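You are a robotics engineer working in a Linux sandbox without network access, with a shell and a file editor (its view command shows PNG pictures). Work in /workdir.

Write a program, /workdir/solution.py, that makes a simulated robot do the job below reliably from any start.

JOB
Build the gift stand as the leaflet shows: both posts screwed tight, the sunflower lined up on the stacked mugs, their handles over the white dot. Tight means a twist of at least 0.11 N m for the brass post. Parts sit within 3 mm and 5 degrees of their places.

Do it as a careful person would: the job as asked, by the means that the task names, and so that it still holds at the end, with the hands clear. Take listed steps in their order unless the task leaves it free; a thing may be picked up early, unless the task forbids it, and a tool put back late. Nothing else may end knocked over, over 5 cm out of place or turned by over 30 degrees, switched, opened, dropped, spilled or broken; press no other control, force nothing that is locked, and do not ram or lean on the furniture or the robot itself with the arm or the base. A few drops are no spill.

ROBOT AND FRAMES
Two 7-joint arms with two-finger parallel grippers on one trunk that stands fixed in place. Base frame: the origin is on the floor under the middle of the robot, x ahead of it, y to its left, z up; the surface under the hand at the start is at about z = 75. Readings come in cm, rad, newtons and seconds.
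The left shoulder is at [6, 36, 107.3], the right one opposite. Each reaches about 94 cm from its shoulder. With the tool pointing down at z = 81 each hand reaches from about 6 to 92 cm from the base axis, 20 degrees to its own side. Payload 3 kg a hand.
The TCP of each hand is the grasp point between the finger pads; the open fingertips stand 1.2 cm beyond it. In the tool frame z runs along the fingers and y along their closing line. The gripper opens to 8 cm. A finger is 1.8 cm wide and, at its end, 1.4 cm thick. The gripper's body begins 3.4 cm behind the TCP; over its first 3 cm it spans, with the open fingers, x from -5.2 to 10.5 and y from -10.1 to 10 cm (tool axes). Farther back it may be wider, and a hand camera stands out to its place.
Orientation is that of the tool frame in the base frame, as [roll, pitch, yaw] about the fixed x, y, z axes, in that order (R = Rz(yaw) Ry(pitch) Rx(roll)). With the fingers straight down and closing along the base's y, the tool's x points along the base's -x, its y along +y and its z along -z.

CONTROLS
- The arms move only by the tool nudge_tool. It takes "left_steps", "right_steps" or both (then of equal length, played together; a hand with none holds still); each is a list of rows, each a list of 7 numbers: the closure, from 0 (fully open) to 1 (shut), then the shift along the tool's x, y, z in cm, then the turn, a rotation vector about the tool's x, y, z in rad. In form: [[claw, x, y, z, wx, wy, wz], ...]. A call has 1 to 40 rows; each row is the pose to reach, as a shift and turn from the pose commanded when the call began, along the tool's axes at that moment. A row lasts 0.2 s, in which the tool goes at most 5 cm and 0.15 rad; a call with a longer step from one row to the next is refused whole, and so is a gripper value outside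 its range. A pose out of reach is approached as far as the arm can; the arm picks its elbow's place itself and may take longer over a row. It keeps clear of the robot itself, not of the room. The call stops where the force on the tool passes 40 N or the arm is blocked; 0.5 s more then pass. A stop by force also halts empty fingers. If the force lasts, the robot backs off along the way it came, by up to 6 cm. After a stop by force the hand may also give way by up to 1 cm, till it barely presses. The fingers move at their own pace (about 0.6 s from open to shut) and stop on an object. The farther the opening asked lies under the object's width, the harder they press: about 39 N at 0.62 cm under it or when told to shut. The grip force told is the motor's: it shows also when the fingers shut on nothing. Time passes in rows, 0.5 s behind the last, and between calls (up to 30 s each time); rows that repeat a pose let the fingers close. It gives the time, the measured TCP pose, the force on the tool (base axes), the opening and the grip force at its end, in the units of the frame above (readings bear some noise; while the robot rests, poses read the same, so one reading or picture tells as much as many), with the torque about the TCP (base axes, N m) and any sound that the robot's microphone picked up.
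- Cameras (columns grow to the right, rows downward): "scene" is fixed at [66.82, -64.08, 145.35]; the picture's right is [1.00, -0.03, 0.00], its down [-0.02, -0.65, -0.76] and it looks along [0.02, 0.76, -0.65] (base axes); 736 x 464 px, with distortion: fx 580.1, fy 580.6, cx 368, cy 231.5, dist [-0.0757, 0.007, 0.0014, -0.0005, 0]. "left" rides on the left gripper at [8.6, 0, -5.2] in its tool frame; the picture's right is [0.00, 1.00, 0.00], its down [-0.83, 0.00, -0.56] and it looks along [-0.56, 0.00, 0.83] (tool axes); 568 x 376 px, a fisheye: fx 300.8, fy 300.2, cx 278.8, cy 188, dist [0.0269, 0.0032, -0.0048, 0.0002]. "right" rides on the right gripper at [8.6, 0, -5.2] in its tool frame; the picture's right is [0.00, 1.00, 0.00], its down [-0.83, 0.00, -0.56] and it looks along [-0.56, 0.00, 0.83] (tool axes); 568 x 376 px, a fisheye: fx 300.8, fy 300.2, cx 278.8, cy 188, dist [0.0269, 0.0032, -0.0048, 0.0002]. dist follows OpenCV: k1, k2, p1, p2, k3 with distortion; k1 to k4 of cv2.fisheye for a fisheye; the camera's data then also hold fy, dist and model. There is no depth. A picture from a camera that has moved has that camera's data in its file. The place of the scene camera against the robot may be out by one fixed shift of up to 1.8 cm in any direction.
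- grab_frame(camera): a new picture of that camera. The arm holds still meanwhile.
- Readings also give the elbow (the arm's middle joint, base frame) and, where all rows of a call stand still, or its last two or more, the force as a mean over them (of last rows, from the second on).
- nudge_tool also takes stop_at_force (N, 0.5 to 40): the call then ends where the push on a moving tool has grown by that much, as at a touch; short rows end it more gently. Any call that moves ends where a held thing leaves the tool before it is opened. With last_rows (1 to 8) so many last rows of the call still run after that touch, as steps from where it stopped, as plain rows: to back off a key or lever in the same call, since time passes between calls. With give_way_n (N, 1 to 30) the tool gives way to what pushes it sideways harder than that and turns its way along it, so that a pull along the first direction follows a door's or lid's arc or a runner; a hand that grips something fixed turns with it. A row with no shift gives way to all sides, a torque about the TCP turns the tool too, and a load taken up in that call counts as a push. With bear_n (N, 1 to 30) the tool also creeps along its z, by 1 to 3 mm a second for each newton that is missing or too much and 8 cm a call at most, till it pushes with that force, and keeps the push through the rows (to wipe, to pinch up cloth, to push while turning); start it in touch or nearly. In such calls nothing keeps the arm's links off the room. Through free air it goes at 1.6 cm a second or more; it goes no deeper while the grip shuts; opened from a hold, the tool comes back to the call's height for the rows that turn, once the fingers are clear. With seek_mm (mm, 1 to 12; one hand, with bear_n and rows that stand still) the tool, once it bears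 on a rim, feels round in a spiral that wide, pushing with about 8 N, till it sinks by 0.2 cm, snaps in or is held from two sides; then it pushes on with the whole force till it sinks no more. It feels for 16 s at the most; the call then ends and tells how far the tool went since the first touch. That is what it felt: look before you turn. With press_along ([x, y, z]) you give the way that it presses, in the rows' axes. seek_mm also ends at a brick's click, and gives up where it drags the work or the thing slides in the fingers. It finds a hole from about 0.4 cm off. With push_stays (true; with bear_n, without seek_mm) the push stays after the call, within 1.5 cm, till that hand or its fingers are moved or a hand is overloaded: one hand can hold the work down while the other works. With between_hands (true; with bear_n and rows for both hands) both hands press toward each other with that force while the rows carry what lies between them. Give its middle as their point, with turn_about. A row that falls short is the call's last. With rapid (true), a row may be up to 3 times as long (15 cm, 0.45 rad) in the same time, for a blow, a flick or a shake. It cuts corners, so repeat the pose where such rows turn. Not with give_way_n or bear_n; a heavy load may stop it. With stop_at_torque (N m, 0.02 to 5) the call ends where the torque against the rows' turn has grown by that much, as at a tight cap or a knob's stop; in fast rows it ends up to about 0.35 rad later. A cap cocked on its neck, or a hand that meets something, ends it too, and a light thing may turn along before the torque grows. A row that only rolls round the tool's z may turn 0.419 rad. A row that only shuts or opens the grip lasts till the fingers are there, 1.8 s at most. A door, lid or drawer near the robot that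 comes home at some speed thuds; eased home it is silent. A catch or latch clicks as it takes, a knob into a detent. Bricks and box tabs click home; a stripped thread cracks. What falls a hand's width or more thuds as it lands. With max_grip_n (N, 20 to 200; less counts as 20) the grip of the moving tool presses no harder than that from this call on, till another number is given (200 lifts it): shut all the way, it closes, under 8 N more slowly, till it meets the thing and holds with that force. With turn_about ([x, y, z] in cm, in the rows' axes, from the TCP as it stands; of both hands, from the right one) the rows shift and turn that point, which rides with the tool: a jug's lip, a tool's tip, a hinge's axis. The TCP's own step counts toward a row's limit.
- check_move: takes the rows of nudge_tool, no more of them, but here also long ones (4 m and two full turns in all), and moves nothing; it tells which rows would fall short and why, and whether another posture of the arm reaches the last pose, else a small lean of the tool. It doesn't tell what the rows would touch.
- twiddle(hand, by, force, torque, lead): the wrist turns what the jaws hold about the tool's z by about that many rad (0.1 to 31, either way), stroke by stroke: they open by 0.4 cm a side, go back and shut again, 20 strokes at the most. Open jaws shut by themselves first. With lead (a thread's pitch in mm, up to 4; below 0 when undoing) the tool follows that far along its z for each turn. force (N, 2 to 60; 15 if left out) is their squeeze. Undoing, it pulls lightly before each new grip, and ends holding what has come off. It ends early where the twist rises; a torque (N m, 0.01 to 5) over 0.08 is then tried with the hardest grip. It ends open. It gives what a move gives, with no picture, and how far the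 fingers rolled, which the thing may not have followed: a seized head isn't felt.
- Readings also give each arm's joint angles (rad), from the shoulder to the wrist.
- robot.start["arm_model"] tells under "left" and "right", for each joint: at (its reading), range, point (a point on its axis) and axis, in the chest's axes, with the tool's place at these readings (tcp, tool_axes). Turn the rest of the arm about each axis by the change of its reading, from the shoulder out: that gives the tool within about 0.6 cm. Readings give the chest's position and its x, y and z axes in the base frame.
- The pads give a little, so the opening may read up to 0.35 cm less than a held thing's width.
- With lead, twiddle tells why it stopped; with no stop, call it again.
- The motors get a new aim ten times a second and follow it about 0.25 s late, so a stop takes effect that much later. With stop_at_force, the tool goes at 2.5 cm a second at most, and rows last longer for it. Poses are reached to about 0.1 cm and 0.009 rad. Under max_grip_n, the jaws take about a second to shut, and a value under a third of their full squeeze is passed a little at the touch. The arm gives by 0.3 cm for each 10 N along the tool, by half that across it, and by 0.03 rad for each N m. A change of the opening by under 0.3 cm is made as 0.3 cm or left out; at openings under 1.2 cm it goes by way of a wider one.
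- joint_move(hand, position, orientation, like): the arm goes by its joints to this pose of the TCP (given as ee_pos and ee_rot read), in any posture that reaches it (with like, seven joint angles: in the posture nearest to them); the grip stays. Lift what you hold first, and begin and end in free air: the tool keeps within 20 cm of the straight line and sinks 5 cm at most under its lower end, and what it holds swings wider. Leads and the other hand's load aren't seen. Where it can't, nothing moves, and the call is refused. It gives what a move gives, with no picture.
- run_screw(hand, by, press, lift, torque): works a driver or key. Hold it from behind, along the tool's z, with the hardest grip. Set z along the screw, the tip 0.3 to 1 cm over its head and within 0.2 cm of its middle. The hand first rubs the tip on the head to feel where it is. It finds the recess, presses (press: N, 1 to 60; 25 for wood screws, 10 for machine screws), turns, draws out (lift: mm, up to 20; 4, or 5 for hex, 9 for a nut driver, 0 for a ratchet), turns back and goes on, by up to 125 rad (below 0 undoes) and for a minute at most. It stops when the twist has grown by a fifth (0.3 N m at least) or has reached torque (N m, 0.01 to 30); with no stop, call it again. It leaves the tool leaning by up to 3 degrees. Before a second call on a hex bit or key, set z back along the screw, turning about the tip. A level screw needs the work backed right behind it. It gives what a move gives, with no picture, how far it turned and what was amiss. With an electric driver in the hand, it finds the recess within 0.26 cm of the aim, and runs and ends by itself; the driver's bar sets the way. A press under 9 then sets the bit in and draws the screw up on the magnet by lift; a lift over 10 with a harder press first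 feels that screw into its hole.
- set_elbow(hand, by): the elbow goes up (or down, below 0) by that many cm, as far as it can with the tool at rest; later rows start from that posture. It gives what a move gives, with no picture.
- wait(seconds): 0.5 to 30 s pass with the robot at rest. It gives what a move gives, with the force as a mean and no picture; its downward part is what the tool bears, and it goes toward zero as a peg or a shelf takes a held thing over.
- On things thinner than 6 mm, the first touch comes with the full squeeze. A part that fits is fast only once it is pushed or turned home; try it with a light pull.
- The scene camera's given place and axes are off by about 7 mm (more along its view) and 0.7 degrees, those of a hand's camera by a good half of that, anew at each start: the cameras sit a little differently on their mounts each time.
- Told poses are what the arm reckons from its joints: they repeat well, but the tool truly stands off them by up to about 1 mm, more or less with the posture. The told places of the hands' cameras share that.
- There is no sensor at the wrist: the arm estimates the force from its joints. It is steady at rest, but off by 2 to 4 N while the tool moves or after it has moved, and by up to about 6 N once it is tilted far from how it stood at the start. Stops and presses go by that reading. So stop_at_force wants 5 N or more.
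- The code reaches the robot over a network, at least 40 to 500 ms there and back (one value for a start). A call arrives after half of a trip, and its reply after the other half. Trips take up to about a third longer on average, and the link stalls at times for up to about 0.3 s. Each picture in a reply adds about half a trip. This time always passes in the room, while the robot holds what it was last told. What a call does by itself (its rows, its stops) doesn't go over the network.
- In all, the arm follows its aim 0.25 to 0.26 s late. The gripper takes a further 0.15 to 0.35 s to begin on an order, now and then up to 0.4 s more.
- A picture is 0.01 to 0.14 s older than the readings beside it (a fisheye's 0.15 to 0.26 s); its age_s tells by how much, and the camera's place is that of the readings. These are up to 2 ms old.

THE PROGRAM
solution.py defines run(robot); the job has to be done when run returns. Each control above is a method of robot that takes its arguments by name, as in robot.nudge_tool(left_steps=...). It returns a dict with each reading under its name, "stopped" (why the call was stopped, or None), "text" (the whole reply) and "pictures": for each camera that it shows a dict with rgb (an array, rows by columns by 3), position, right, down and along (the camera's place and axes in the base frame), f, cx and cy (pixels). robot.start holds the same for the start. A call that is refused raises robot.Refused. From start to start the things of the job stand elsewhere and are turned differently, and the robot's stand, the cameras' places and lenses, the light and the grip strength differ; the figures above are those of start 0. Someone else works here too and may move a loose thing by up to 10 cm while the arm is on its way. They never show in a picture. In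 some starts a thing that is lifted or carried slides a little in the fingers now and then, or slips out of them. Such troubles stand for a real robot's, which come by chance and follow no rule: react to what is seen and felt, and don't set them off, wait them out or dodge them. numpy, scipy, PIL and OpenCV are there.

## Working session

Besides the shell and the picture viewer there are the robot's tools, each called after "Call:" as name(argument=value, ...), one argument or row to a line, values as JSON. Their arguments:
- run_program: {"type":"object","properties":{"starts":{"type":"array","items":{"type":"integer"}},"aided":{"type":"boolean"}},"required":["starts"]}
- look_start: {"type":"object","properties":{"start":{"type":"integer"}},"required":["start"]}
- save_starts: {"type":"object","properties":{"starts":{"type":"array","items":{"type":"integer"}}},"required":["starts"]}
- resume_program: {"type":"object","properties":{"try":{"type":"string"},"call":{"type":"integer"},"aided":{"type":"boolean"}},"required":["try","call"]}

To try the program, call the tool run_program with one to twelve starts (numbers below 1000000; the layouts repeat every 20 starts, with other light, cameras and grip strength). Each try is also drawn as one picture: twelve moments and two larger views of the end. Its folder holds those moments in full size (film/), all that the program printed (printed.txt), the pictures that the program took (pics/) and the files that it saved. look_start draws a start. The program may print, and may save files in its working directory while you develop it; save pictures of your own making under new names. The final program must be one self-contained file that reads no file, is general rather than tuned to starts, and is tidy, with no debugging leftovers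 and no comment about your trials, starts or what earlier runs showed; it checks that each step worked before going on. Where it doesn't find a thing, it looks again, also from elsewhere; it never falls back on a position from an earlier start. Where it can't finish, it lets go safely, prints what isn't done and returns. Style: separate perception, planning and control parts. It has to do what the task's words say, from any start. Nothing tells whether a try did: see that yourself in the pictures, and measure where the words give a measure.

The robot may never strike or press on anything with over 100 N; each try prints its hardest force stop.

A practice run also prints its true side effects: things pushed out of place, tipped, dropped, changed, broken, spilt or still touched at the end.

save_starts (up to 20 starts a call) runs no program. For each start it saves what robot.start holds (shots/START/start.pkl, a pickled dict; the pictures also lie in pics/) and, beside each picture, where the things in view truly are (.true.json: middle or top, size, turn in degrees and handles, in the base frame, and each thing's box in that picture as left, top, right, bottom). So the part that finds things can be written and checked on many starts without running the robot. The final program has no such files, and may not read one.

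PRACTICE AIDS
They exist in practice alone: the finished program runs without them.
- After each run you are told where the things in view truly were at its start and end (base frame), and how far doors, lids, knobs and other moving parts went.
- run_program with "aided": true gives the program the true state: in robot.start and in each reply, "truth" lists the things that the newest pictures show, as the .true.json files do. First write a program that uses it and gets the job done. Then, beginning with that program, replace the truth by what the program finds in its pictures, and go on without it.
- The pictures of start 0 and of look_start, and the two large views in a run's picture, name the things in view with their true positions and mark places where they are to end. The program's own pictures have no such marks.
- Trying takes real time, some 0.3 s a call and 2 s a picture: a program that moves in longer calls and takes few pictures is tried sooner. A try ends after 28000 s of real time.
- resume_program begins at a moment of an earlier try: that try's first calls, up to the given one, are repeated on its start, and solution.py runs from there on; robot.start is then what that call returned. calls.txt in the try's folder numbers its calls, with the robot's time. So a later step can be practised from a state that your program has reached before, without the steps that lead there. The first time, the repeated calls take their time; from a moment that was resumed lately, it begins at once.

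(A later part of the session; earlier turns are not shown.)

View /workdir/v/sc0.png

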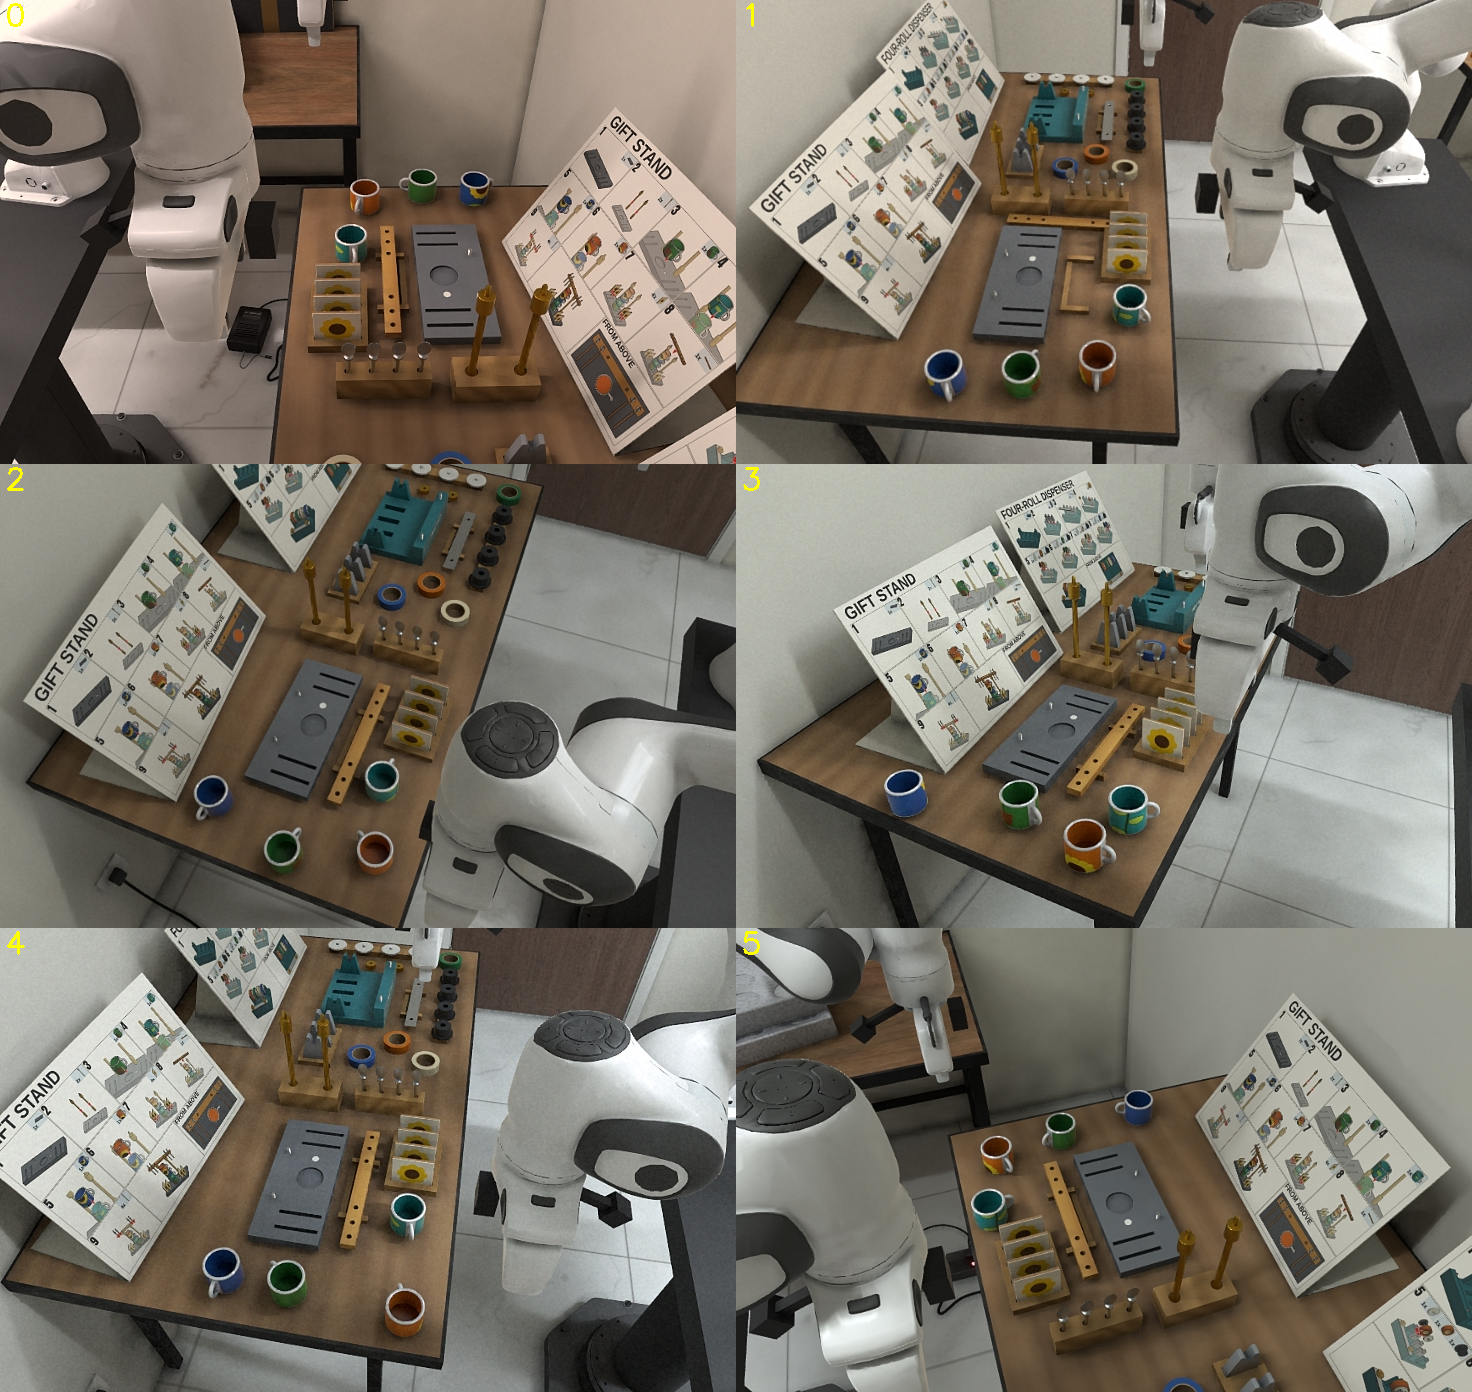

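View /workdir/v/sc1.png

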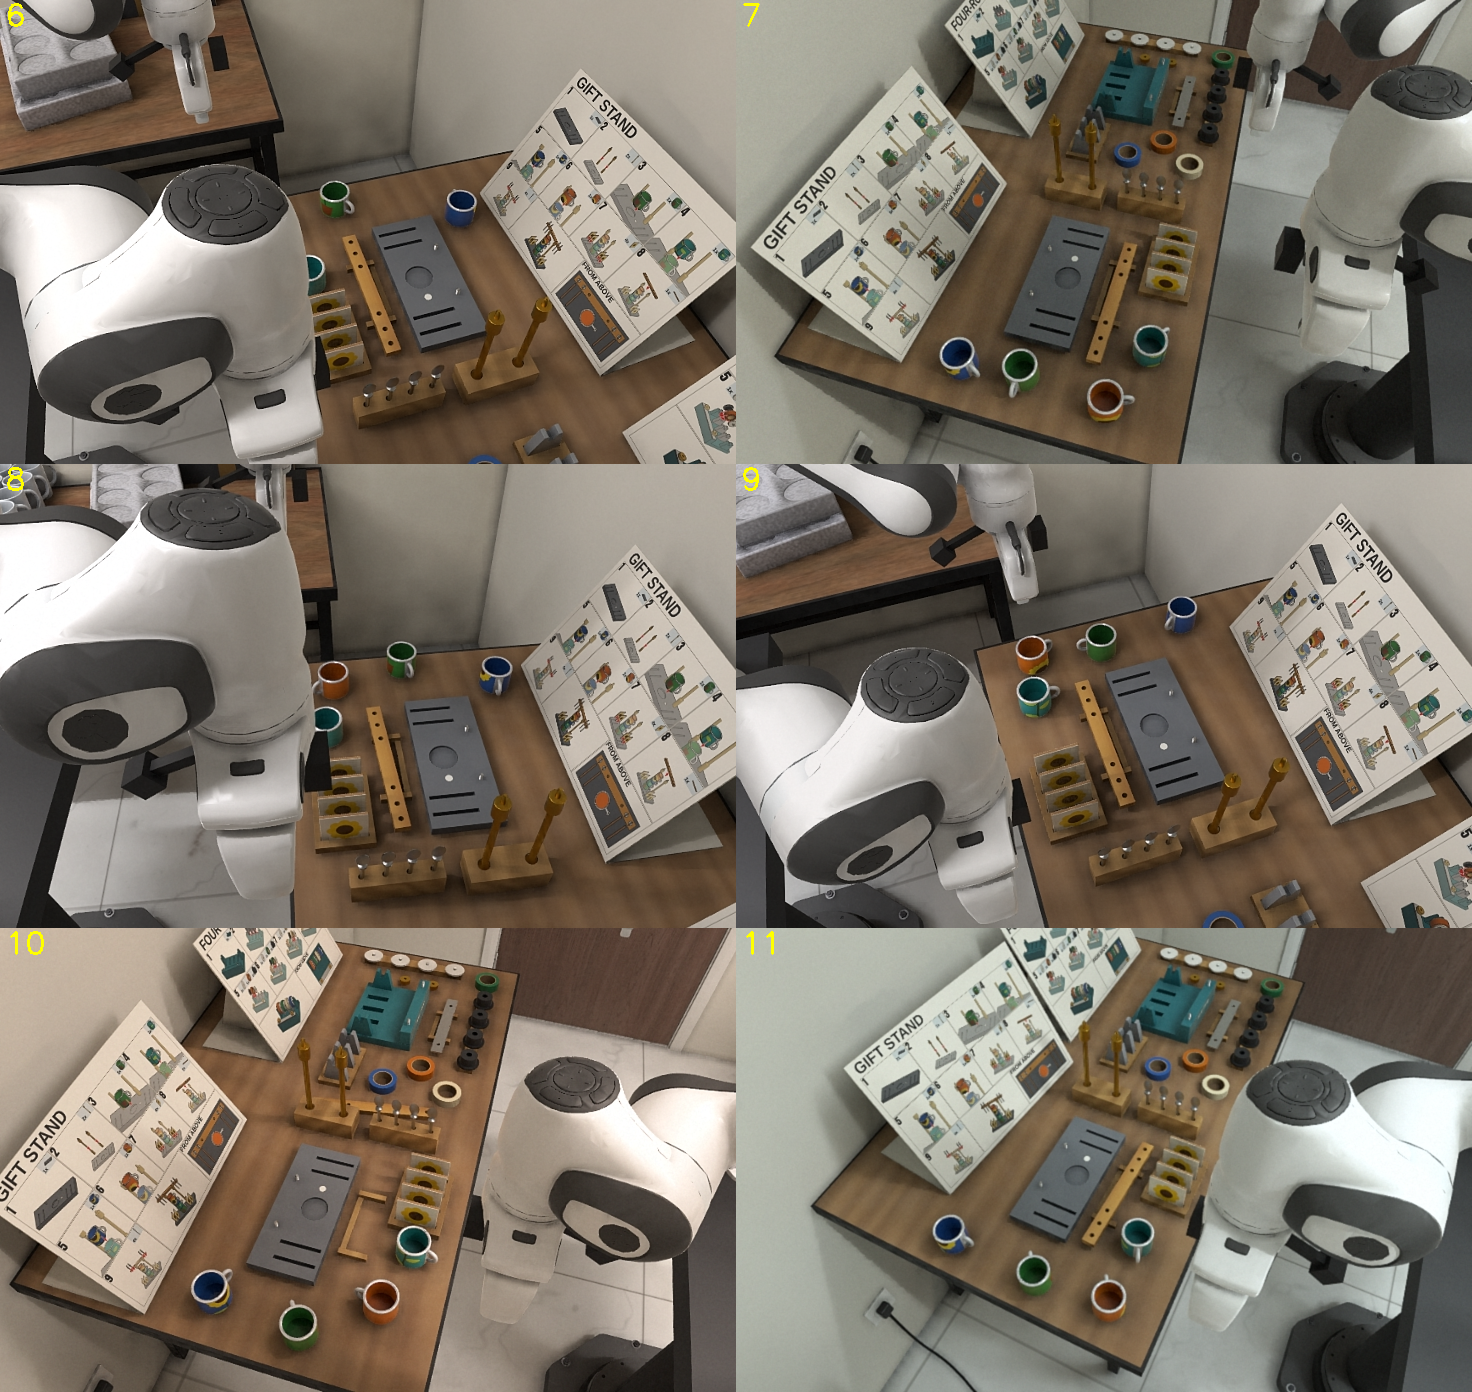

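View /workdir/v/sc2.png

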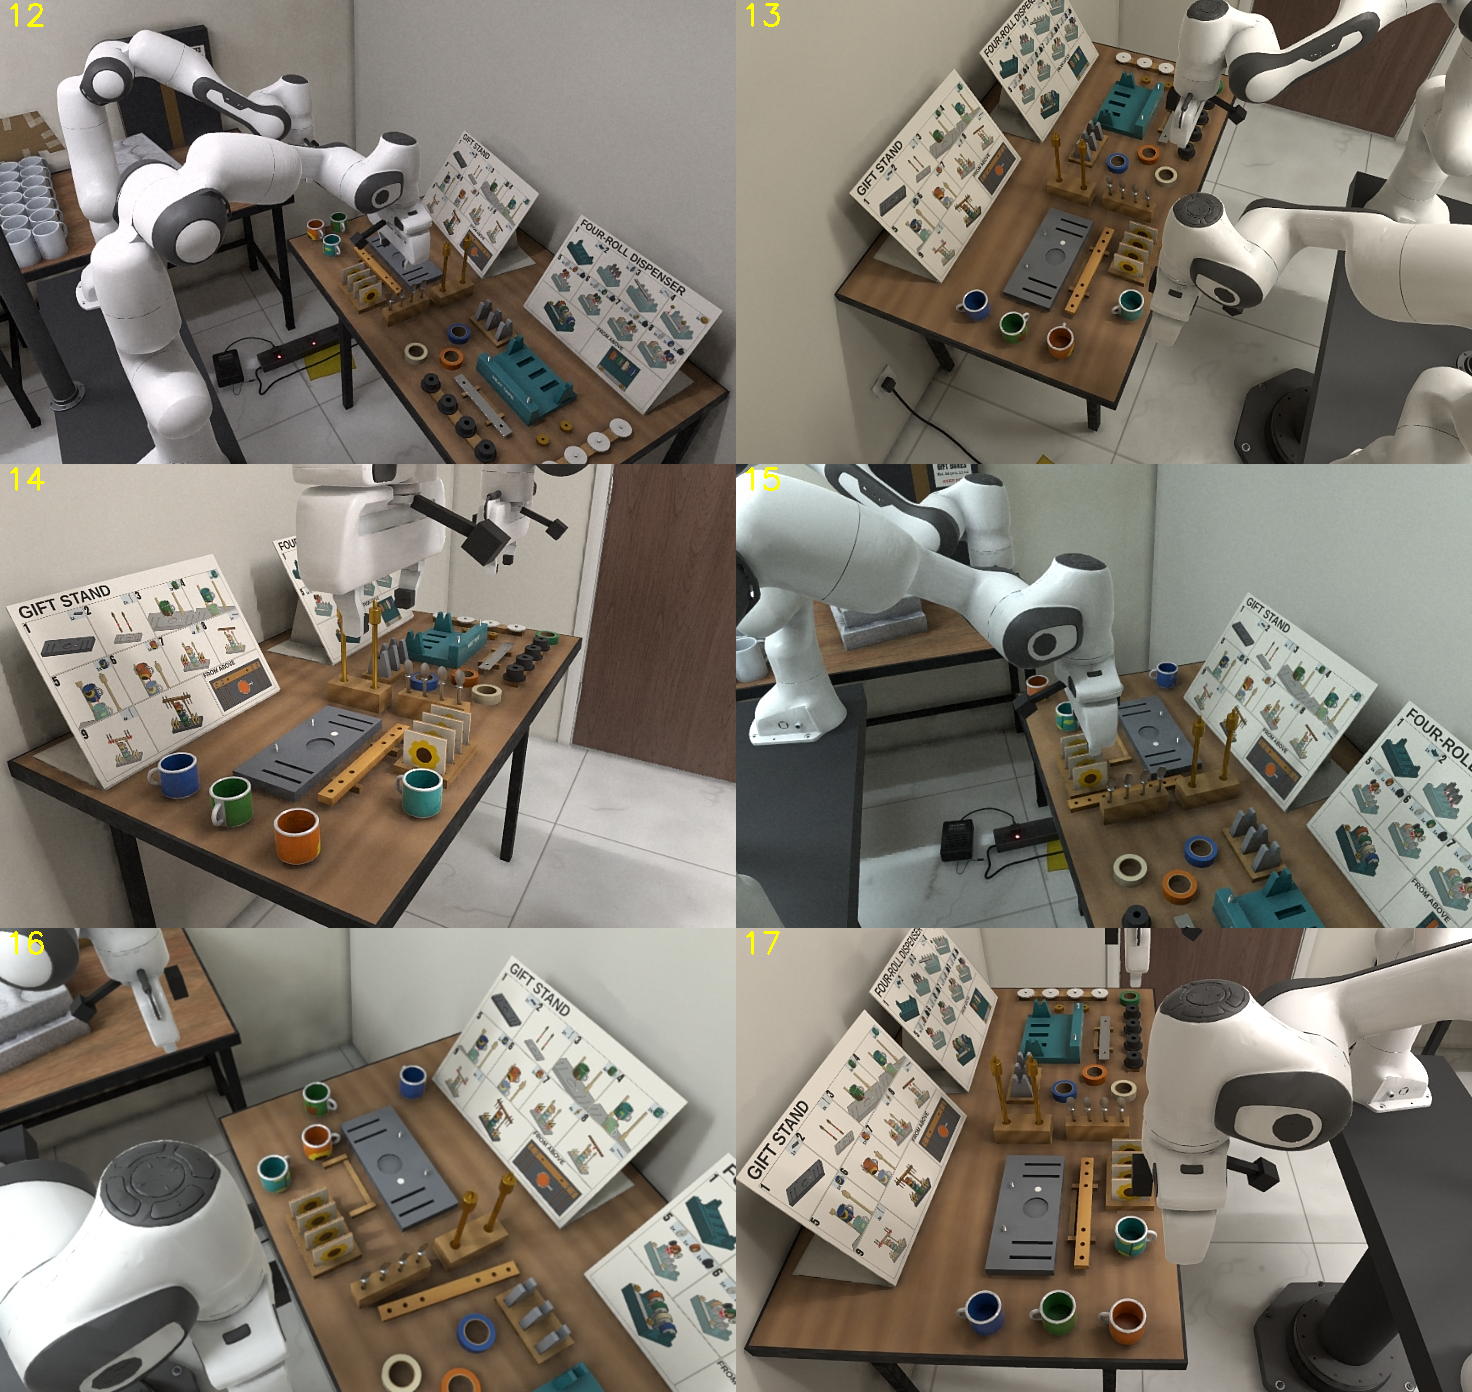

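```bash
cd /workdir; mkdir -p dev; cat > dev/base.py <<'E'
import numpy as np, cv2, pickle, json
from scipy.spatial.transform import Rotation as Rot

DOWN = np.array([[-1., 0, 0], [0, 1, 0], [0, 0, -1]])
def Rz(a): return Rot.from_euler('z', a).as_matrix()
def Ry(a): return Rot.from_euler('y', a).as_matrix()
def Rx(a): return Rot.from_euler('x', a).as_matrix()
rad = np.radians

class Arm:
    def __init__(s, robot, side):
        s.r = robot; s.side = side; s.claw = 0.0; s.upd(robot.start); s.n = 0
    def upd(s, d):
        if s.side + '_ee_pos' in d:
            s.p = np.array(d[s.side + '_ee_pos'], float)
            s.R = Rot.from_euler('xyz', d[s.side + '_ee_rot']).as_matrix()
            s.last = d
        return d
    def rows(s, way, step=3.0, turn=0.12):
        out = []; p0, R0 = s.p, s.R
        for p, R in way:
            p = np.array(p, float)
            rv = Rot.from_matrix(R0.T @ R).as_rotvec()
            n = max(1, int(np.ceil(max(np.linalg.norm(p - p0) / step, np.linalg.norm(rv) / turn))))
            for i in range(1, n + 1):
                out.append((p0 + (p - p0) * i / n, R0 @ Rot.from_rotvec(rv * i / n).as_matrix()))
            p0, R0 = p, R
        return out
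    def rel(s, poses, claw=None):
        c = s.claw if claw is None else claw
        return [[c, *map(float, s.R.T @ (p - s.p)), *map(float, Rot.from_matrix(s.R.T @ R).as_rotvec())] for p, R in poses]
    def go(s, p, R=None, step=3.0, turn=0.12, **kw):
        R = s.R if R is None else R
        ps = s.rows([(p, R)], step, turn)
        while ps:
            d = s.upd(s.r.nudge_tool(**{s.side + '_steps': s.rel(ps[:40])}, **kw)); ps = ps[40:]
            if d['stopped']: print('STOP', d['stopped']); break
        return d
    def grip(s, c, n=1, **kw):
        s.claw = c
        return s.upd(s.r.nudge_tool(**{s.side + '_steps': [[c, 0, 0, 0, 0, 0, 0]] * n}, **kw))
    def check(s, p, R):
        return s.r.check_move(**{s.side + '_steps': s.rel([(np.array(p, float), R)])})
    def snap(s, name=None, cam=None):
        d = s.r.grab_frame(camera=cam or s.side)
        pic = d['pictures'][cam or s.side]
        if name: pickle.dump(dict(pic, p=s.p, R=s.R, truth=d.get('truth')), open(name + '.pkl', 'wb'))
        return pic
    def look(s, eye, target, yaw=None):
        eye = np.array(eye, float); v = np.array(target, float) - eye
        yaw = np.arctan2(v[1], v[0]) if yaw is None else yaw
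        h = v[0] * np.cos(yaw) + v[1] * np.sin(yaw)
        tilt = np.arctan2(h, -v[2])
        R = Rz(yaw) @ Ry(-(tilt - rad(34.2))) @ DOWN
        return eye - R @ np.array([8.6, 0, -5.2]), R
E
cat > dev/cam.py <<'E'
import numpy as np, cv2
class Cam:
    def __init__(s, pic):
        s.pic = pic; s.p = np.array(pic['position'], float)
        s.R = np.array([pic['right'], pic['down'], pic['along']], float)
        s.K = np.array([[pic['f'], 0, pic['cx']], [0, pic['fy'], pic['cy']], [0, 0, 1.]]); s.d = np.array(pic['dist'], float)
        s.fish = pic['model'] == 'fisheye'; s.rgb = pic.get('rgb')
    def proj(s, P):
        P = np.asarray(P, float); q = (P - s.p) @ s.R.T
        x, y, z = q[..., 0], q[..., 1], q[..., 2]
        if s.fish:
            r = np.hypot(x, y) + 1e-12; t = np.arctan2(r, z); t2 = t * t
            k = t * (1 + t2 * (s.d[0] + t2 * (s.d[1] + t2 * (s.d[2] + t2 * s.d[3])))) / r
            u, v = x * k, y * k
        else:
            x, y = x / z, y / z; r2 = x * x + y * y; k1, k2, p1, p2, k3 = s.d
            k = 1 + r2 * (k1 + r2 * (k2 + r2 * k3))
            u = x * k + 2 * p1 * x * y + p2 * (r2 + 2 * x * x); v = y * k + p1 * (r2 + 2 * y * y) + 2 * p2 * x * y
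        return np.stack([u * s.K[0, 0] + s.K[0, 2], v * s.K[1, 1] + s.K[1, 2]], -1)
    def ray(s, uv):
        uv = np.asarray(uv, float).reshape(-1, 1, 2)
        n = (cv2.fisheye.undistortPoints(uv, s.K, s.d) if s.fish else cv2.undistortPoints(uv, s.K, s.d)).reshape(-1, 2)
        v = np.c_[n, np.ones(len(n))] @ s.R
        return v / np.linalg.norm(v, axis=1, keepdims=True)
    def onz(s, uv, z):
        v = s.ray(uv); return s.p + v * ((z - s.p[2]) / v[:, 2])[:, None]
    def plane(s, o, a, b, w, h):
        g = np.asarray(o) + np.arange(w)[None, :, None] * np.asarray(a) + np.arange(h)[:, None, None] * np.asarray(b)
        uv = s.proj(g).astype(np.float32)
        return cv2.remap(s.rgb, uv[..., 0], uv[..., 1], cv2.INTER_CUBIC)
def tri(rays):
    A = np.zeros((3, 3)); b = np.zeros(3)
    for p, v in rays:
        M = np.eye(3) - np.outer(v, v); A += M; b += M @ p
    return np.linalg.solve(A, b)
E
cat > /tmp/t.py <<'E'
import sys; sys.path.insert(0,'dev')
from cam import *; import pickle
C={s:Cam(pickle.load(open(f'shots/{s}/start.pkl','rb'))['pictures']['scene']) for s in (2,3,5,9,17)}
for name,obs in dict(tl={2:(24,701-464),3:(834-736,608-464),5:(1294-736,994-928),9:(1340-736,505-464)},tr={2:(163,503-464),3:(991-736,526-464),5:(1450-736,1168-928)},bl={2:(177,801-464),3:(947-736,771-464),5:(1196-736,1114-928)},br={2:(266,611-464),3:(1060-736,641-464),5:(1296-736,1297-928)}).items():
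    print(name,tri([(C[s].p,C[s].ray(uv)[0]) for s,uv in obs.items()]))
E
python3 /tmp/t.py
```

```text
tl [114.99460851  19.32661379  99.35932115]
tr [113.50161638 -22.25260557  99.92881645]
bl [97.41262259 19.30490386 73.37798392]
br [ 97.49423462 -22.20034277  76.62087034]
```

```bash
cd /workdir; cat > dev/e1.py <<'E'
def run(robot):
    L, R = Arm(robot, 'left'), Arm(robot, 'right')
    R.go([50, -40, 112], DOWN)
    bl = np.array([97.4, 19.3, 75.2]); up = np.array([17., 0, 24.5]); ac = np.array([0, -41.5, 0])
    L.go([65, 20, 115], DOWN)
    k = 0
    for v, us, tilt, dist in ((0.75, (0.14, 0.38, 0.62, 0.86), 55, 15.5), (0.46, (0.86, 0.62, 0.38, 0.14), 52, 16), (0.17, (0.14, 0.45, 0.6), 48, 19)):
        for u in us:
            t = bl + v * up + u * ac
            d = dist; 
            off = d * np.array([-np.sin(rad(tilt)), 0, np.cos(rad(tilt))])
            if u > 0.55:
                off = Rz(rad(-35 if u > 0.8 else -10)) @ off
                if v < 0.6: off *= 1.15
            p, Rr = L.look(t + off, t)
            c = L.check(p, Rr); print(k, p.round(1), c['text'][:300])
            L.go(p, Rr, stop_at_force=None) if False else L.go(p, Rr)
            L.snap(f'leaf{k}'); k += 1
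    L.go(L.p + [-5, 0, 15])
    for i, (e, t) in enumerate([([75, 5, 108], [95, -10, 80]), ([70, 3, 100], [82, 3, 75]), ([60, 3, 100], [72, 3, 75])]):
        L.go(*L.look(e, t)); L.snap(f'ov{i}')
E
cat dev/base.py dev/e1.py > solution.py
```

```text
(no output)
```

Call:
run_program(
  starts=[0],
  aided=true,
)

```text
start 0: the program ran to its end; ended at 26 s after 42 calls; force stops 0; side effects: none; picture: runs/003_start0/film.png
truly, at the start (base frame, cm): green stacking mug middle [78.1, 27.3, 77.5], turned 169.0 degrees; teal stacking mug middle [65.2, 9.7, 77.5], turned -80.0 degrees; blue stacking mug middle [89.7, 26.5, 77.5], turned 25.0 degrees; orange stacking mug middle [67.3, 23.1, 77.5], turned -113.0 degrees; bamboo bar middle [71.5, 3.5, 76.8], turned -90.0 degrees; sunflower coaster middle [63.2, 0.9, 78.9], turned 90.0 degrees; mocha spoon middle [64.9, -17.0, 80.6], turned -90.0 degrees; sunflower coaster middle [63.2, -2.4, 78.9], turned 90.0 degrees; mocha spoon middle [68.2, -17.0, 80.6], turned -90.0 degrees; sunflower coaster middle [63.2, -5.7, 78.9], turned 90.0 degrees; mocha spoon middle [71.5, -17.0, 80.6], turned -90.0 degrees; sunflower coaster middle [63.2, -8.9, 78.9], turned -90.0 degrees; mocha spoon middle [74.8, -17.0, 80.6], turned -90.0 degrees; brass post middle [81.8, -17.0, 85.7], turned -90.0 degrees; brass post middle [88.6, -17.0, 85.7], turned -90.0 degrees; cream tape roll middle [64.2, -30.7, 75.9], turned -90.0 degrees
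truly, at the end (base frame, cm): green stacking mug middle [78.1, 27.3, 77.5], turned 169.0 degrees; teal stacking mug middle [65.2, 9.7, 77.5], turned -80.0 degrees; blue stacking mug middle [89.7, 26.5, 77.5], turned 25.0 degrees; orange stacking mug middle [67.3, 23.1, 77.5], turned -113.0 degrees; bamboo bar middle [71.5, 3.5, 76.8], turned -90.0 degrees; sunflower coaster middle [63.2, 0.9, 78.9], turned 90.0 degrees; mocha spoon middle [64.9, -17.0, 80.6], turned -90.0 degrees; sunflower coaster middle [63.2, -2.4, 78.9], turned 90.0 degrees; mocha spoon middle [68.2, -17.0, 80.6], turned -90.0 degrees; sunflower coaster middle [63.2, -5.7, 78.9], turned 90.0 degrees; mocha spoon middle [71.5, -17.0, 80.6], turned -90.0 degrees; sunflower coaster middle [63.2, -8.9, 78.9], turned -90.0 degrees; mocha spoon middle [74.8, -17.0, 80.6], turned -90.0 degrees; brass post middle [81.8, -17.0, 85.7], turned -90.0 degrees; brass post middle [88.6, -17.0, 85.7], turned -90.0 degrees; slate stand base middle [81.9, 3.5, 76.6], turned -90.0 degrees
0 [107.3  13.5 100.7] left hand would fall short: row 1 (row 1: the arm is stretched; short by 23.8 cm and 0.175 rad; no clear posture reaches the last pose from here)
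1 [107.3   3.5 100.7] left hand would fall short: row 1 (row 1: the arm is stretched; short by 27.1 cm and 0.192 rad; no clear posture reaches the last pose from here)
2 [107.4  -5.9 100.7] left hand would fall short: row 1 (row 1: the arm is stretched; short by 32.7 cm and 0.262 rad; no clear posture reaches the last pose from here)
3 [107.8 -14.8 100.7] left hand would fall short: row 1 (row 1: the arm is stretched; short by 39.5 cm and 0.628 rad; no clear posture reaches the last pose from here)
4 [101.4 -13.7  95.5] left hand would fall short: row 1 (row 1: the arm is stretched; short by 36.5 cm and 0.611 rad; no clear posture reaches the last pose from here)
5 [100.6  -5.6  95.5] left hand would fall short: row 1 (row 1: the arm is stretched; short by 29.5 cm and 0.209 rad; no clear posture reaches the last pose from here)
6 [102.4   3.5  94. ] left hand would fall short: row 1 (row 1: the arm is stretched; short by 25.3 cm and 0.122 rad; no clear posture reaches the last pose from here)
7 [102.4  13.5  94. ] left hand would fall short: row 1 (row 1: the arm is stretched; short by 22.0 cm and 0.122 rad; no clear posture reaches the last pose from here)
8 [95.8 13.5 89.1] left hand would fall short: row 1 (row 1: the arm is stretched; short by 20.3 cm and 0.052 rad; no clear posture reaches the last pose from here)
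9 [95.8  0.6 89.1] left hand would fall short: row 1 (row 1: the arm is stretched; short by 25.0 cm and 0.035 rad; no clear posture reaches the last pose from here)
10 [93.7 -4.4 91. ] left hand would fall short: row 1 (row 1: the arm is stretched; short by 26.2 cm and 0.157 rad; no clear posture reaches the last pose from here)
```

```bash
cd /workdir; ls runs/003_start0 runs/003_start0/*/ | head -80; cat runs/003_start0/calls.txt | head -20
```

```text
runs/003_start0:
calls.txt
film
film.png
leaf0.pkl
leaf1.pkl
leaf10.pkl
leaf2.pkl
leaf3.pkl
leaf4.pkl
leaf5.pkl
leaf6.pkl
leaf7.pkl
leaf8.pkl
leaf9.pkl
ov0.pkl
ov1.pkl
ov2.pkl
pics
printed.txt
solution.py

runs/003_start0/film/:
00_0s.png
01_0s.png
02_6s.png
03_6s.png
04_11s.png
05_11s.png
06_16s.png
07_16s.png
08_22s.png
09_22s.png
10_26s.png
11_26s.png

runs/003_start0/pics/:
000_left.json
000_left.png
000_right.json
000_right.png
000_scene.json
000_scene.png
006_left.json
006_left.png
009_left.json
009_left.png
012_left.json
012_left.png
015_left.json
015_left.png
019_left.json
019_left.png
022_left.json
022_left.png
025_left.json
025_left.png
028_left.json
028_left.png
031_left.json
031_left.png
035_left.json
035_left.png
038_left.json
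038_left.png
042_left.json
042_left.png
044_left.json
044_left.png
046_left.json
046_left.png
1 1.7 s nudge_tool
2 3.2 s nudge_tool
3 3.3 s check_move
4 5.8 s nudge_tool
5 5.9 s grab_frame
6 6.1 s check_move
7 7.0 s nudge_tool
8 7.1 s grab_frame
9 7.3 s check_move
10 8.2 s nudge_tool
11 8.3 s grab_frame
12 8.6 s check_move
13 9.4 s nudge_tool
14 9.6 s grab_frame
15 9.8 s check_move
16 10.8 s nudge_tool
17 11.0 s grab_frame
18 11.2 s check_move
19 12.1 s nudge_tool
20 12.2 s grab_frame
```

View /workdir/runs/003_start0/film.png

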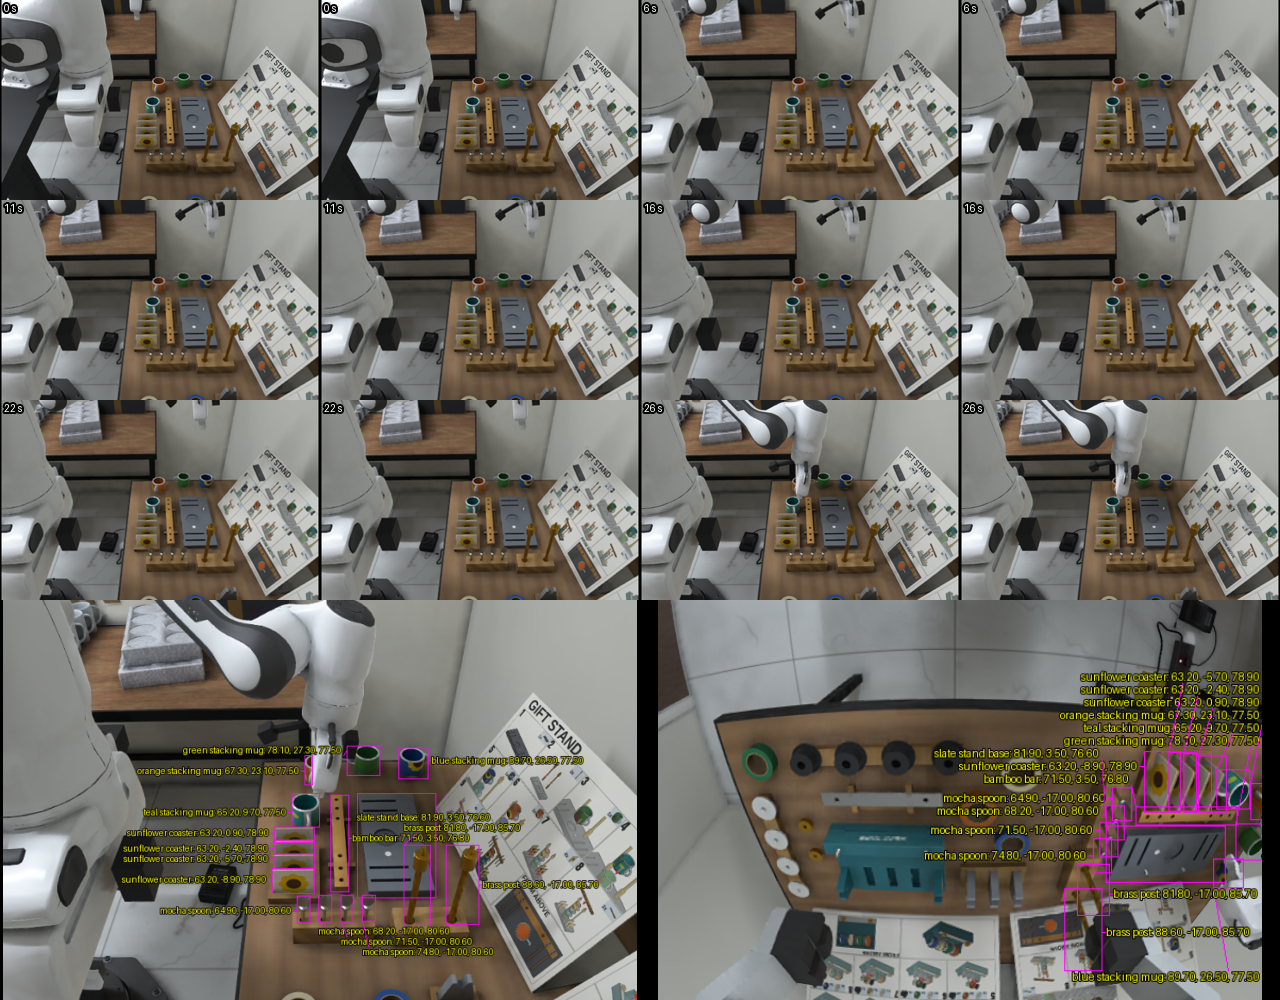

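```bash
cd /workdir; cat > dev/kin.py <<'E'
import numpy as np
from scipy.spatial.transform import Rotation as Rot
def rodr(a, t):
    K = np.array([[0, -a[2], a[1]], [a[2], 0, -a[0]], [-a[1], a[0], 0]])
    return np.eye(3) + np.sin(t) * K + (1 - np.cos(t)) * K @ K
class Kin:
    def __init__(s, m, chest=(0, 0, 107.3)):
        s.at = np.array(m['at']); s.rng = np.array(m['range']); s.pt = np.array(m['point']) + chest
        s.ax = np.array(m['axis']); s.ax /= np.linalg.norm(s.ax, axis=1, keepdims=True)
        s.tcp = np.array(m['tcp']) + chest; s.Rt = np.array(m['tool_axes']).T
    def fk(s, q):
        R = np.eye(3); t = np.zeros(3); pts = []; axs = []
        for i in range(7):
            pts.append(R @ s.pt[i] + t); axs.append(R @ s.ax[i])
            Ri = rodr(s.ax[i], q[i] - s.at[i]); t = t + R @ (s.pt[i] - Ri @ s.pt[i]); R = R @ Ri
        return R @ s.tcp + t, R @ s.Rt, np.array(pts), np.array(axs)
    def ik(s, p, R, q=None, it=100):
        q = s.at.copy() if q is None else np.array(q, float)
        for _ in range(it):
            pp, RR, pts, axs = s.fk(q)
            e = np.r_[p - pp, 30 * Rot.from_matrix(R @ RR.T).as_rotvec()]
            if np.linalg.norm(e) < 0.01: break
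            J = np.r_[np.cross(axs, pp - pts).T, 30 * axs.T]
            dq = J.T @ np.linalg.solve(J @ J.T + 4 * np.eye(6), e)
            dq *= min(1, 0.3 / np.abs(dq).max())
            q = np.clip(q + dq, s.rng[:, 0], s.rng[:, 1])
        return q, np.linalg.norm(e)
E
cat > /tmp/t.py <<'E'
import sys; sys.path.insert(0,'dev')
from kin import *; from base import *; import pickle
d=pickle.load(open('shots/0/start.pkl','rb'))
K={s:Kin(d['arm_model'][s]) for s in('left','right')}
np.set_printoptions(precision=2,suppress=True)
k=K['left']
print(k.fk(k.at)[:2])
for pitch in (0,15,30,45,60,75,90):
    row=[]
    for z in (78,85,97,105):
      for y in (3.5,20):
        best=None
        for x in np.arange(70,102,1.):
            yaw=np.arctan2(y-36,x-6)
            q,e=k.ik(np.array([x,y,z]),Rz(yaw)@Ry(-rad(pitch))@DOWN,best[1] if best else None)
            if e<0.05: best=(x,q)
            else: break
        row.append(best[0] if best else 0)
    print(pitch,np.array(row), best[1])
E
python3 /tmp/t.py
```

```text
(array([ 59.93,  27.24, 110.05]), array([[-1., -0.,  0.],
       [-0.,  1.,  0.],
       [-0.,  0., -1.]]))
0 [79. 84. 79. 85. 79. 84. 77. 82.] [ 0.18  0.91  0.06  0.74 -0.05  1.5   0.02]
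15 [84. 89. 85. 90. 85. 89. 83. 88.] [ 0.17  0.96  0.05  0.72 -0.05  1.2   0.01]
30 [88. 92. 89. 93. 89. 94. 88. 93.] [ 0.16  1.02  0.05  0.72 -0.05  0.88  0.01]
45 [89.  0. 91. 96. 92. 97. 92. 97.] [ 0.16  1.16  0.05  0.6  -0.06  0.6   0.02]
60 [ 0.  0.  0.  0. 94.  0. 94. 98.] [ 0.15  1.14  0.04  0.78 -0.07  0.18  0.04]Traceback (most recent call last):
  File "/tmp/t.py", line 19, in <module>
    print(pitch,np.array(row), best[1])
                               ~~~~^^^
TypeError: 'NoneType' object is not subscriptable
```

```bash
cd /workdir; cat > dev/e1.py <<'E'
def ori(yaw, pitch, roll=0): return Rz(rad(yaw)) @ Ry(-rad(pitch)) @ DOWN @ Rz(rad(roll))
def run(robot):
    L, R = Arm(robot, 'left'), Arm(robot, 'right')
    R.go([50, -40, 112], DOWN)
    L.go([70, 25, 115], ori(0, 30))
    for roll in (60, -60): print(L.check(L.p, ori(0, 30, roll))['text'])
    d = L.go(L.p, ori(0, 30, 90)); print(d['text'])
    sg = 1 if d['left_joint angles'][6] < 0 else -1
    L.go(L.p, ori(0, 30, 90 * sg)) if sg > 0 else (L.go(L.p, ori(0, 30, 0)), L.go(L.p, ori(0, 30, -90)))
    d = L.go(L.p, ori(0, 30, 180)); print(d['text'])
    k = 0
    for p, yaw, pitch in (([96, 14, 100], -14, 68), ([94.5, 6, 99], -19, 68), ([95.5, 14, 91], -14, 58), ([93, 6, 91], -19, 58), ([93, 14, 84], -14, 50), ([90, 5, 85], -19, 50)):
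        print(L.check(p, ori(yaw, pitch, 180))['text'])
        d = L.go(p, ori(yaw, pitch, 180)); print(L.p, d['left_joint angles']); L.snap(f'leaf{k}'); k += 1
    L.go([80, 10, 100], ori(-15, 45, 180))
    L.go([60, 40, 110], ori(0, 30, 180))
    R.go([70, -25, 115], ori(0, 30))
    R.go(R.p, ori(0, 30, 90 * sg)); d = R.go(R.p, ori(0, 30, 180)); print(d['text'])
    R.go([85, -12, 110], ori(15, 60, 180))
    for p, yaw, pitch in (([97, -17, 105], 12, 68), ([95, -8, 104], 18, 68), ([93, -2, 104], 18, 60), ([92, -2, 93], 18, 56)):
        print(R.check(p, ori(yaw, pitch, 180))['text'])
        d = R.go(p, ori(yaw, pitch, 180)) if p[2] > 100 else None
        if d: print(R.p, d['right_joint angles']); R.snap(f'leaf{k}'); k += 1
    for p, yaw, pitch in (([94, -14, 103], 14, 52),):
        d = R.go(p, ori(yaw, pitch, 180)); print(R.p, d['right_joint angles']); R.snap(f'leaf{k}'); k += 1
E
cat dev/base.py dev/e1.py > solution.py
```

```text
(no output)
```

Call:
run_program(
  starts=[0],
  aided=true,
)

```text
start 0: the program ran to its end; ended at 48 s after 43 calls; force stops 0; side effects: none; picture: runs/004_start0/film.png
truly, at the start (base frame, cm): green stacking mug middle [78.1, 27.3, 77.5], turned 169.0 degrees; teal stacking mug middle [65.2, 9.7, 77.5], turned -80.0 degrees; blue stacking mug middle [89.7, 26.5, 77.5], turned 25.0 degrees; orange stacking mug middle [67.3, 23.1, 77.5], turned -113.0 degrees; bamboo bar middle [71.5, 3.5, 76.8], turned -90.0 degrees; sunflower coaster middle [63.2, 0.9, 78.9], turned 90.0 degrees; mocha spoon middle [64.9, -17.0, 80.6], turned -90.0 degrees; sunflower coaster middle [63.2, -2.4, 78.9], turned 90.0 degrees; mocha spoon middle [68.2, -17.0, 80.6], turned -90.0 degrees; sunflower coaster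 middle [63.2, -5.7, 78.9], turned 90.0 degrees; mocha spoon middle [71.5, -17.0, 80.6], turned -90.0 degrees; sunflower coaster middle [63.2, -8.9, 78.9], turned -90.0 degrees; mocha spoon middle [74.8, -17.0, 80.6], turned -90.0 degrees; brass post middle [81.8, -17.0, 85.7], turned -90.0 degrees; brass post middle [88.6, -17.0, 85.7], turned -90.0 degrees; cream tape roll middle [64.2, -30.7, 75.9], turned -90.0 degrees
truly, at the end (base frame, cm): green stacking mug middle [78.1, 27.3, 77.5], turned 169.0 degrees; teal stacking mug middle [65.2, 9.7, 77.5], turned -80.0 degrees; blue stacking mug middle [89.7, 26.5, 77.5], turned 25.0 degrees; orange stacking mug middle [67.3, 23.1, 77.5], turned -113.0 degrees; bamboo bar middle [71.5, 3.5, 76.8], turned -90.0 degrees; sunflower coaster middle [63.2, 0.9, 78.9], turned 90.0 degrees; mocha spoon middle [64.9, -17.0, 80.6], turned -90.0 degrees; sunflower coaster middle [63.2, -2.4, 78.9], turned 90.0 degrees; mocha spoon middle [68.2, -17.0, 80.6], turned -90.0 degrees; sunflower coaster middle [63.2, -5.7, 78.9], turned 90.0 degrees; mocha spoon middle [71.5, -17.0, 80.6], turned -90.0 degrees; sunflower coaster middle [63.2, -8.9, 78.9], turned -90.0 degrees; mocha spoon middle [74.8, -17.0, 80.6], turned -90.0 degrees; brass post middle [81.8, -17.0, 85.7], turned -90.0 degrees; brass post middle [88.6, -17.0, 85.7], turned -90.0 degrees; blue tape roll middle [77.7, -30.5, 75.9], turned -90.0 degrees
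.0, 0.0], [0.0, 1.0, 0.0], [0.0, 0.0, 1.0]]
every row is in reach
[95.93 13.91 99.96] [0.175, 1.218, 0.038, 0.826, -0.447, -0.087, -2.747]
every row is in reach
[94.51  6.14 99.1 ] [0.241, 1.342, 0.126, 0.637, -0.468, -0.028, -2.813]
every row is in reach
[95.44 13.83 90.91] [0.148, 1.349, 0.159, 0.742, -0.389, 0.049, -2.913]
every row is in reach
[93.07  5.97 90.85] [0.255, 1.34, 0.106, 0.749, -0.417, 0.047, -2.838]
every row is in reach
[93.02 13.98 84.18] [0.148, 1.33, 0.131, 0.876, -0.436, 0.07, -2.848]
every row is in reach
[90.05  5.11 84.9 ] [0.262, 1.29, 0.101, 0.922, -0.469, 0.068, -2.772]
time_s: 42.1
left_ee_pos: [59.96, 39.99, 110.03]
left_ee_rot: [-3.138, -0.529, -0.002]
left_force: [-1.3, -0.4, -0.6]
left_wrist_torque: [0.05, -0.24, 0.24]
left_grip_width: 8.0
left_grasp_force: 0.2
left_joint angles: [-0.227, -0.243, 0.155, 2.454, 0.175, 0.405, -3.351]
left_elbow: [6.61, 34.82, 139.91]
right_ee_pos: [70.08, -24.93, 114.87]
right_ee_rot: [2.868, -0.457, 0.569]
right_force: [-1.8, -1.6, 0.9]
right_wrist_torque: [0.18, -0.17, 0.18]
right_grip_width: 8.0
right_grasp_force: 0.0
right_joint angles: [1.396, 1.415, -1.957, 1.906, 1.573, 1.429, 2.075]
right_elbow: [18.89, -7.09, 115.29]
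right hand out of reach, approached as far as the arm can: row 10 (row 10: joint 7 at its end (1 is at the shoulder); short by 0.0 cm and 0.052 rad)
right joints allow a turn about the tool's z of: [0.0, -5.585]
chest position: [-0.01, 0.0, 107.3]
chest axes: [[1.0, 0.0001, 0.0001], [-0.0001, 1.0, 0.0], [-0.0001, 0.0, 1.0]]
right hand would fall short: row 1 (row 1: joint 7 at its end (1 is at the shoulder); short by 29.4 cm and 0.75 rad; another posture of the arm reaches the last pose)
[ 70.99 -24.75 114.51] [1.398, 1.382, -1.922, 1.899, 1.581, 1.375, 2.068]
right hand would fall short: row 1 (row 1: joint 7 at its end (1 is at the shoulder); short by 30.1 cm and 0.681 rad; another posture of the arm reaches the last pose)
[ 71.2  -24.63 114.37] [1.408, 1.349, -1.897, 1.897, 1.564, 1.337, 2.07]
right hand would fall short: row 1 (row 1: joint 7 at its end (1 is at the shoulder); short by 32.9 cm and 0.593 rad; another posture of the arm reaches the last pose)
[ 71.71 -23.71 114.03] [1.382, 1.438, -1.932, 1.89, 1.656, 1.396, 2.072]
right hand would fall short: row 1 (row 1: joint 7 at its end (1 is at the shoulder); short by 35.2 cm and 0.506 rad; another posture of the arm reaches the last pose)
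[ 73.22 -23.16 113.2 ] [1.396, 1.328, -1.84, 1.862, 1.618, 1.264, 2.073]
```

```bash
cd /workdir; head -70 runs/004_start0/printed.txt; cat > /tmp/t.py <<'E'
import sys; sys.path.insert(0,'dev')
from cam import *; import pickle
ims=[pickle.load(open(f'runs/004_start0/leaf{k}.pkl','rb'))['rgb'][:,:,::-1] for k in range(6)]
ims=[cv2.resize(i,None,fx=1.5,fy=1.5,interpolation=cv2.INTER_CUBIC) for i in ims]
cv2.imwrite('v/a.png',np.vstack([np.hstack(ims[i:i+2]) for i in (0,2,4)]))
E
python3 /tmp/t.py
```

```text
every row is in reach
every row is in reach
time_s: 7.1
left_ee_pos: [70.0, 24.96, 115.01]
left_ee_rot: [2.613, 0.0, 1.576]
left_force: [-0.4, 0.3, 2.0]
left_wrist_torque: [0.0, -0.07, 0.06]
left_grip_width: 8.0
left_grasp_force: 0.0
left_joint angles: [0.096, 0.028, 0.086, 2.012, -0.171, 0.588, -1.267]
left_elbow: [15.0, 34.4, 138.71]
right_ee_pos: [49.98, -39.99, 112.0]
right_ee_rot: [-3.141, 0.002, 3.142]
right_force: [-0.9, 1.4, -1.0]
right_wrist_torque: [-0.12, -0.19, 0.11]
right_grip_width: 8.0
right_grasp_force: 0.0
right_joint angles: [-0.009, -0.358, -0.073, 2.32, -0.028, 1.176, -0.068]
right_elbow: [2.71, -36.61, 139.82]
left joints allow a turn about the tool's z of: [2.269, -3.316]
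chest position: [-0.0, 0.0, 107.3]
chest axes: [[1.0, 0.0, 0.0], [0.0, 1.0, 0.0], [0.0, 0.0, 1.0]]
time_s: 11.4
left_ee_pos: [70.01, 24.98, 114.99]
left_ee_rot: [-3.14, -0.52, 0.002]
left_force: [0.0, -0.7, 1.0]
left_wrist_torque: [0.02, -0.08, 0.13]
left_grip_width: 8.0
left_grasp_force: 0.2
left_joint angles: [0.068, 0.03, 0.115, 2.007, -0.169, 0.599, -2.843]
left_elbow: [15.0, 34.4, 138.58]
right_ee_pos: [49.98, -39.99, 112.01]
right_ee_rot: [-3.141, 0.002, 3.142]
right_force: [-0.8, 1.6, -1.1]
right_wrist_torque: [-0.14, -0.18, 0.1]
right_grip_width: 8.0
right_grasp_force: 0.1
right_joint angles: [-0.009, -0.358, -0.073, 2.32, -0.028, 1.176, -0.068]
right_elbow: [2.71, -36.61, 139.82]
left joints allow a turn about the tool's z of: [0.698, -4.887]
chest position: [-0.0, 0.0, 107.3]
chest axes: [[1.0, 0.0, 0.0], [0.0, 1.0, 0.0], [0.0, 0.0, 1.0]]
every row is in reach
[95.93 13.91 99.96] [0.175, 1.218, 0.038, 0.826, -0.447, -0.087, -2.747]
every row is in reach
[94.51  6.14 99.1 ] [0.241, 1.342, 0.126, 0.637, -0.468, -0.028, -2.813]
every row is in reach
[95.44 13.83 90.91] [0.148, 1.349, 0.159, 0.742, -0.389, 0.049, -2.913]
every row is in reach
[93.07  5.97 90.85] [0.255, 1.34, 0.106, 0.749, -0.417, 0.047, -2.838]
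every row is in reach
[93.02 13.98 84.18] [0.148, 1.33, 0.131, 0.876, -0.436, 0.07, -2.848]
every row is in reach
[90.05  5.11 84.9 ] [0.262, 1.29, 0.101, 0.922, -0.469, 0.068, -2.772]
time_s: 42.1
left_ee_pos: [59.96, 39.99, 110.03]
left_ee_rot: [-3.138, -0.529, -0.002]
left_force: [-1.3, -0.4, -0.6]
left_wrist_torque: [0.05, -0.24, 0.24]
left_grip_width: 8.0
left_grasp_force: 0.2
left_joint angles: [-0.227, -0.243, 0.155, 2.454, 0.175, 0.405, -3.351]
left_elbow: [6.61, 34.82, 139.91]
right_ee_pos: [70.08, -24.93, 114.87]
right_ee_rot: [2.868, -0.457, 0.569]
right_force: [-1.8, -1.6, 0.9]
right_wrist_torque: [0.18, -0.17, 0.18]
right_grip_width: 8.0
right_grasp_force: 0.0
right_joint angles: [1.396, 1.415, -1.957, 1.906, 1.573, 1.429, 2.075]
```

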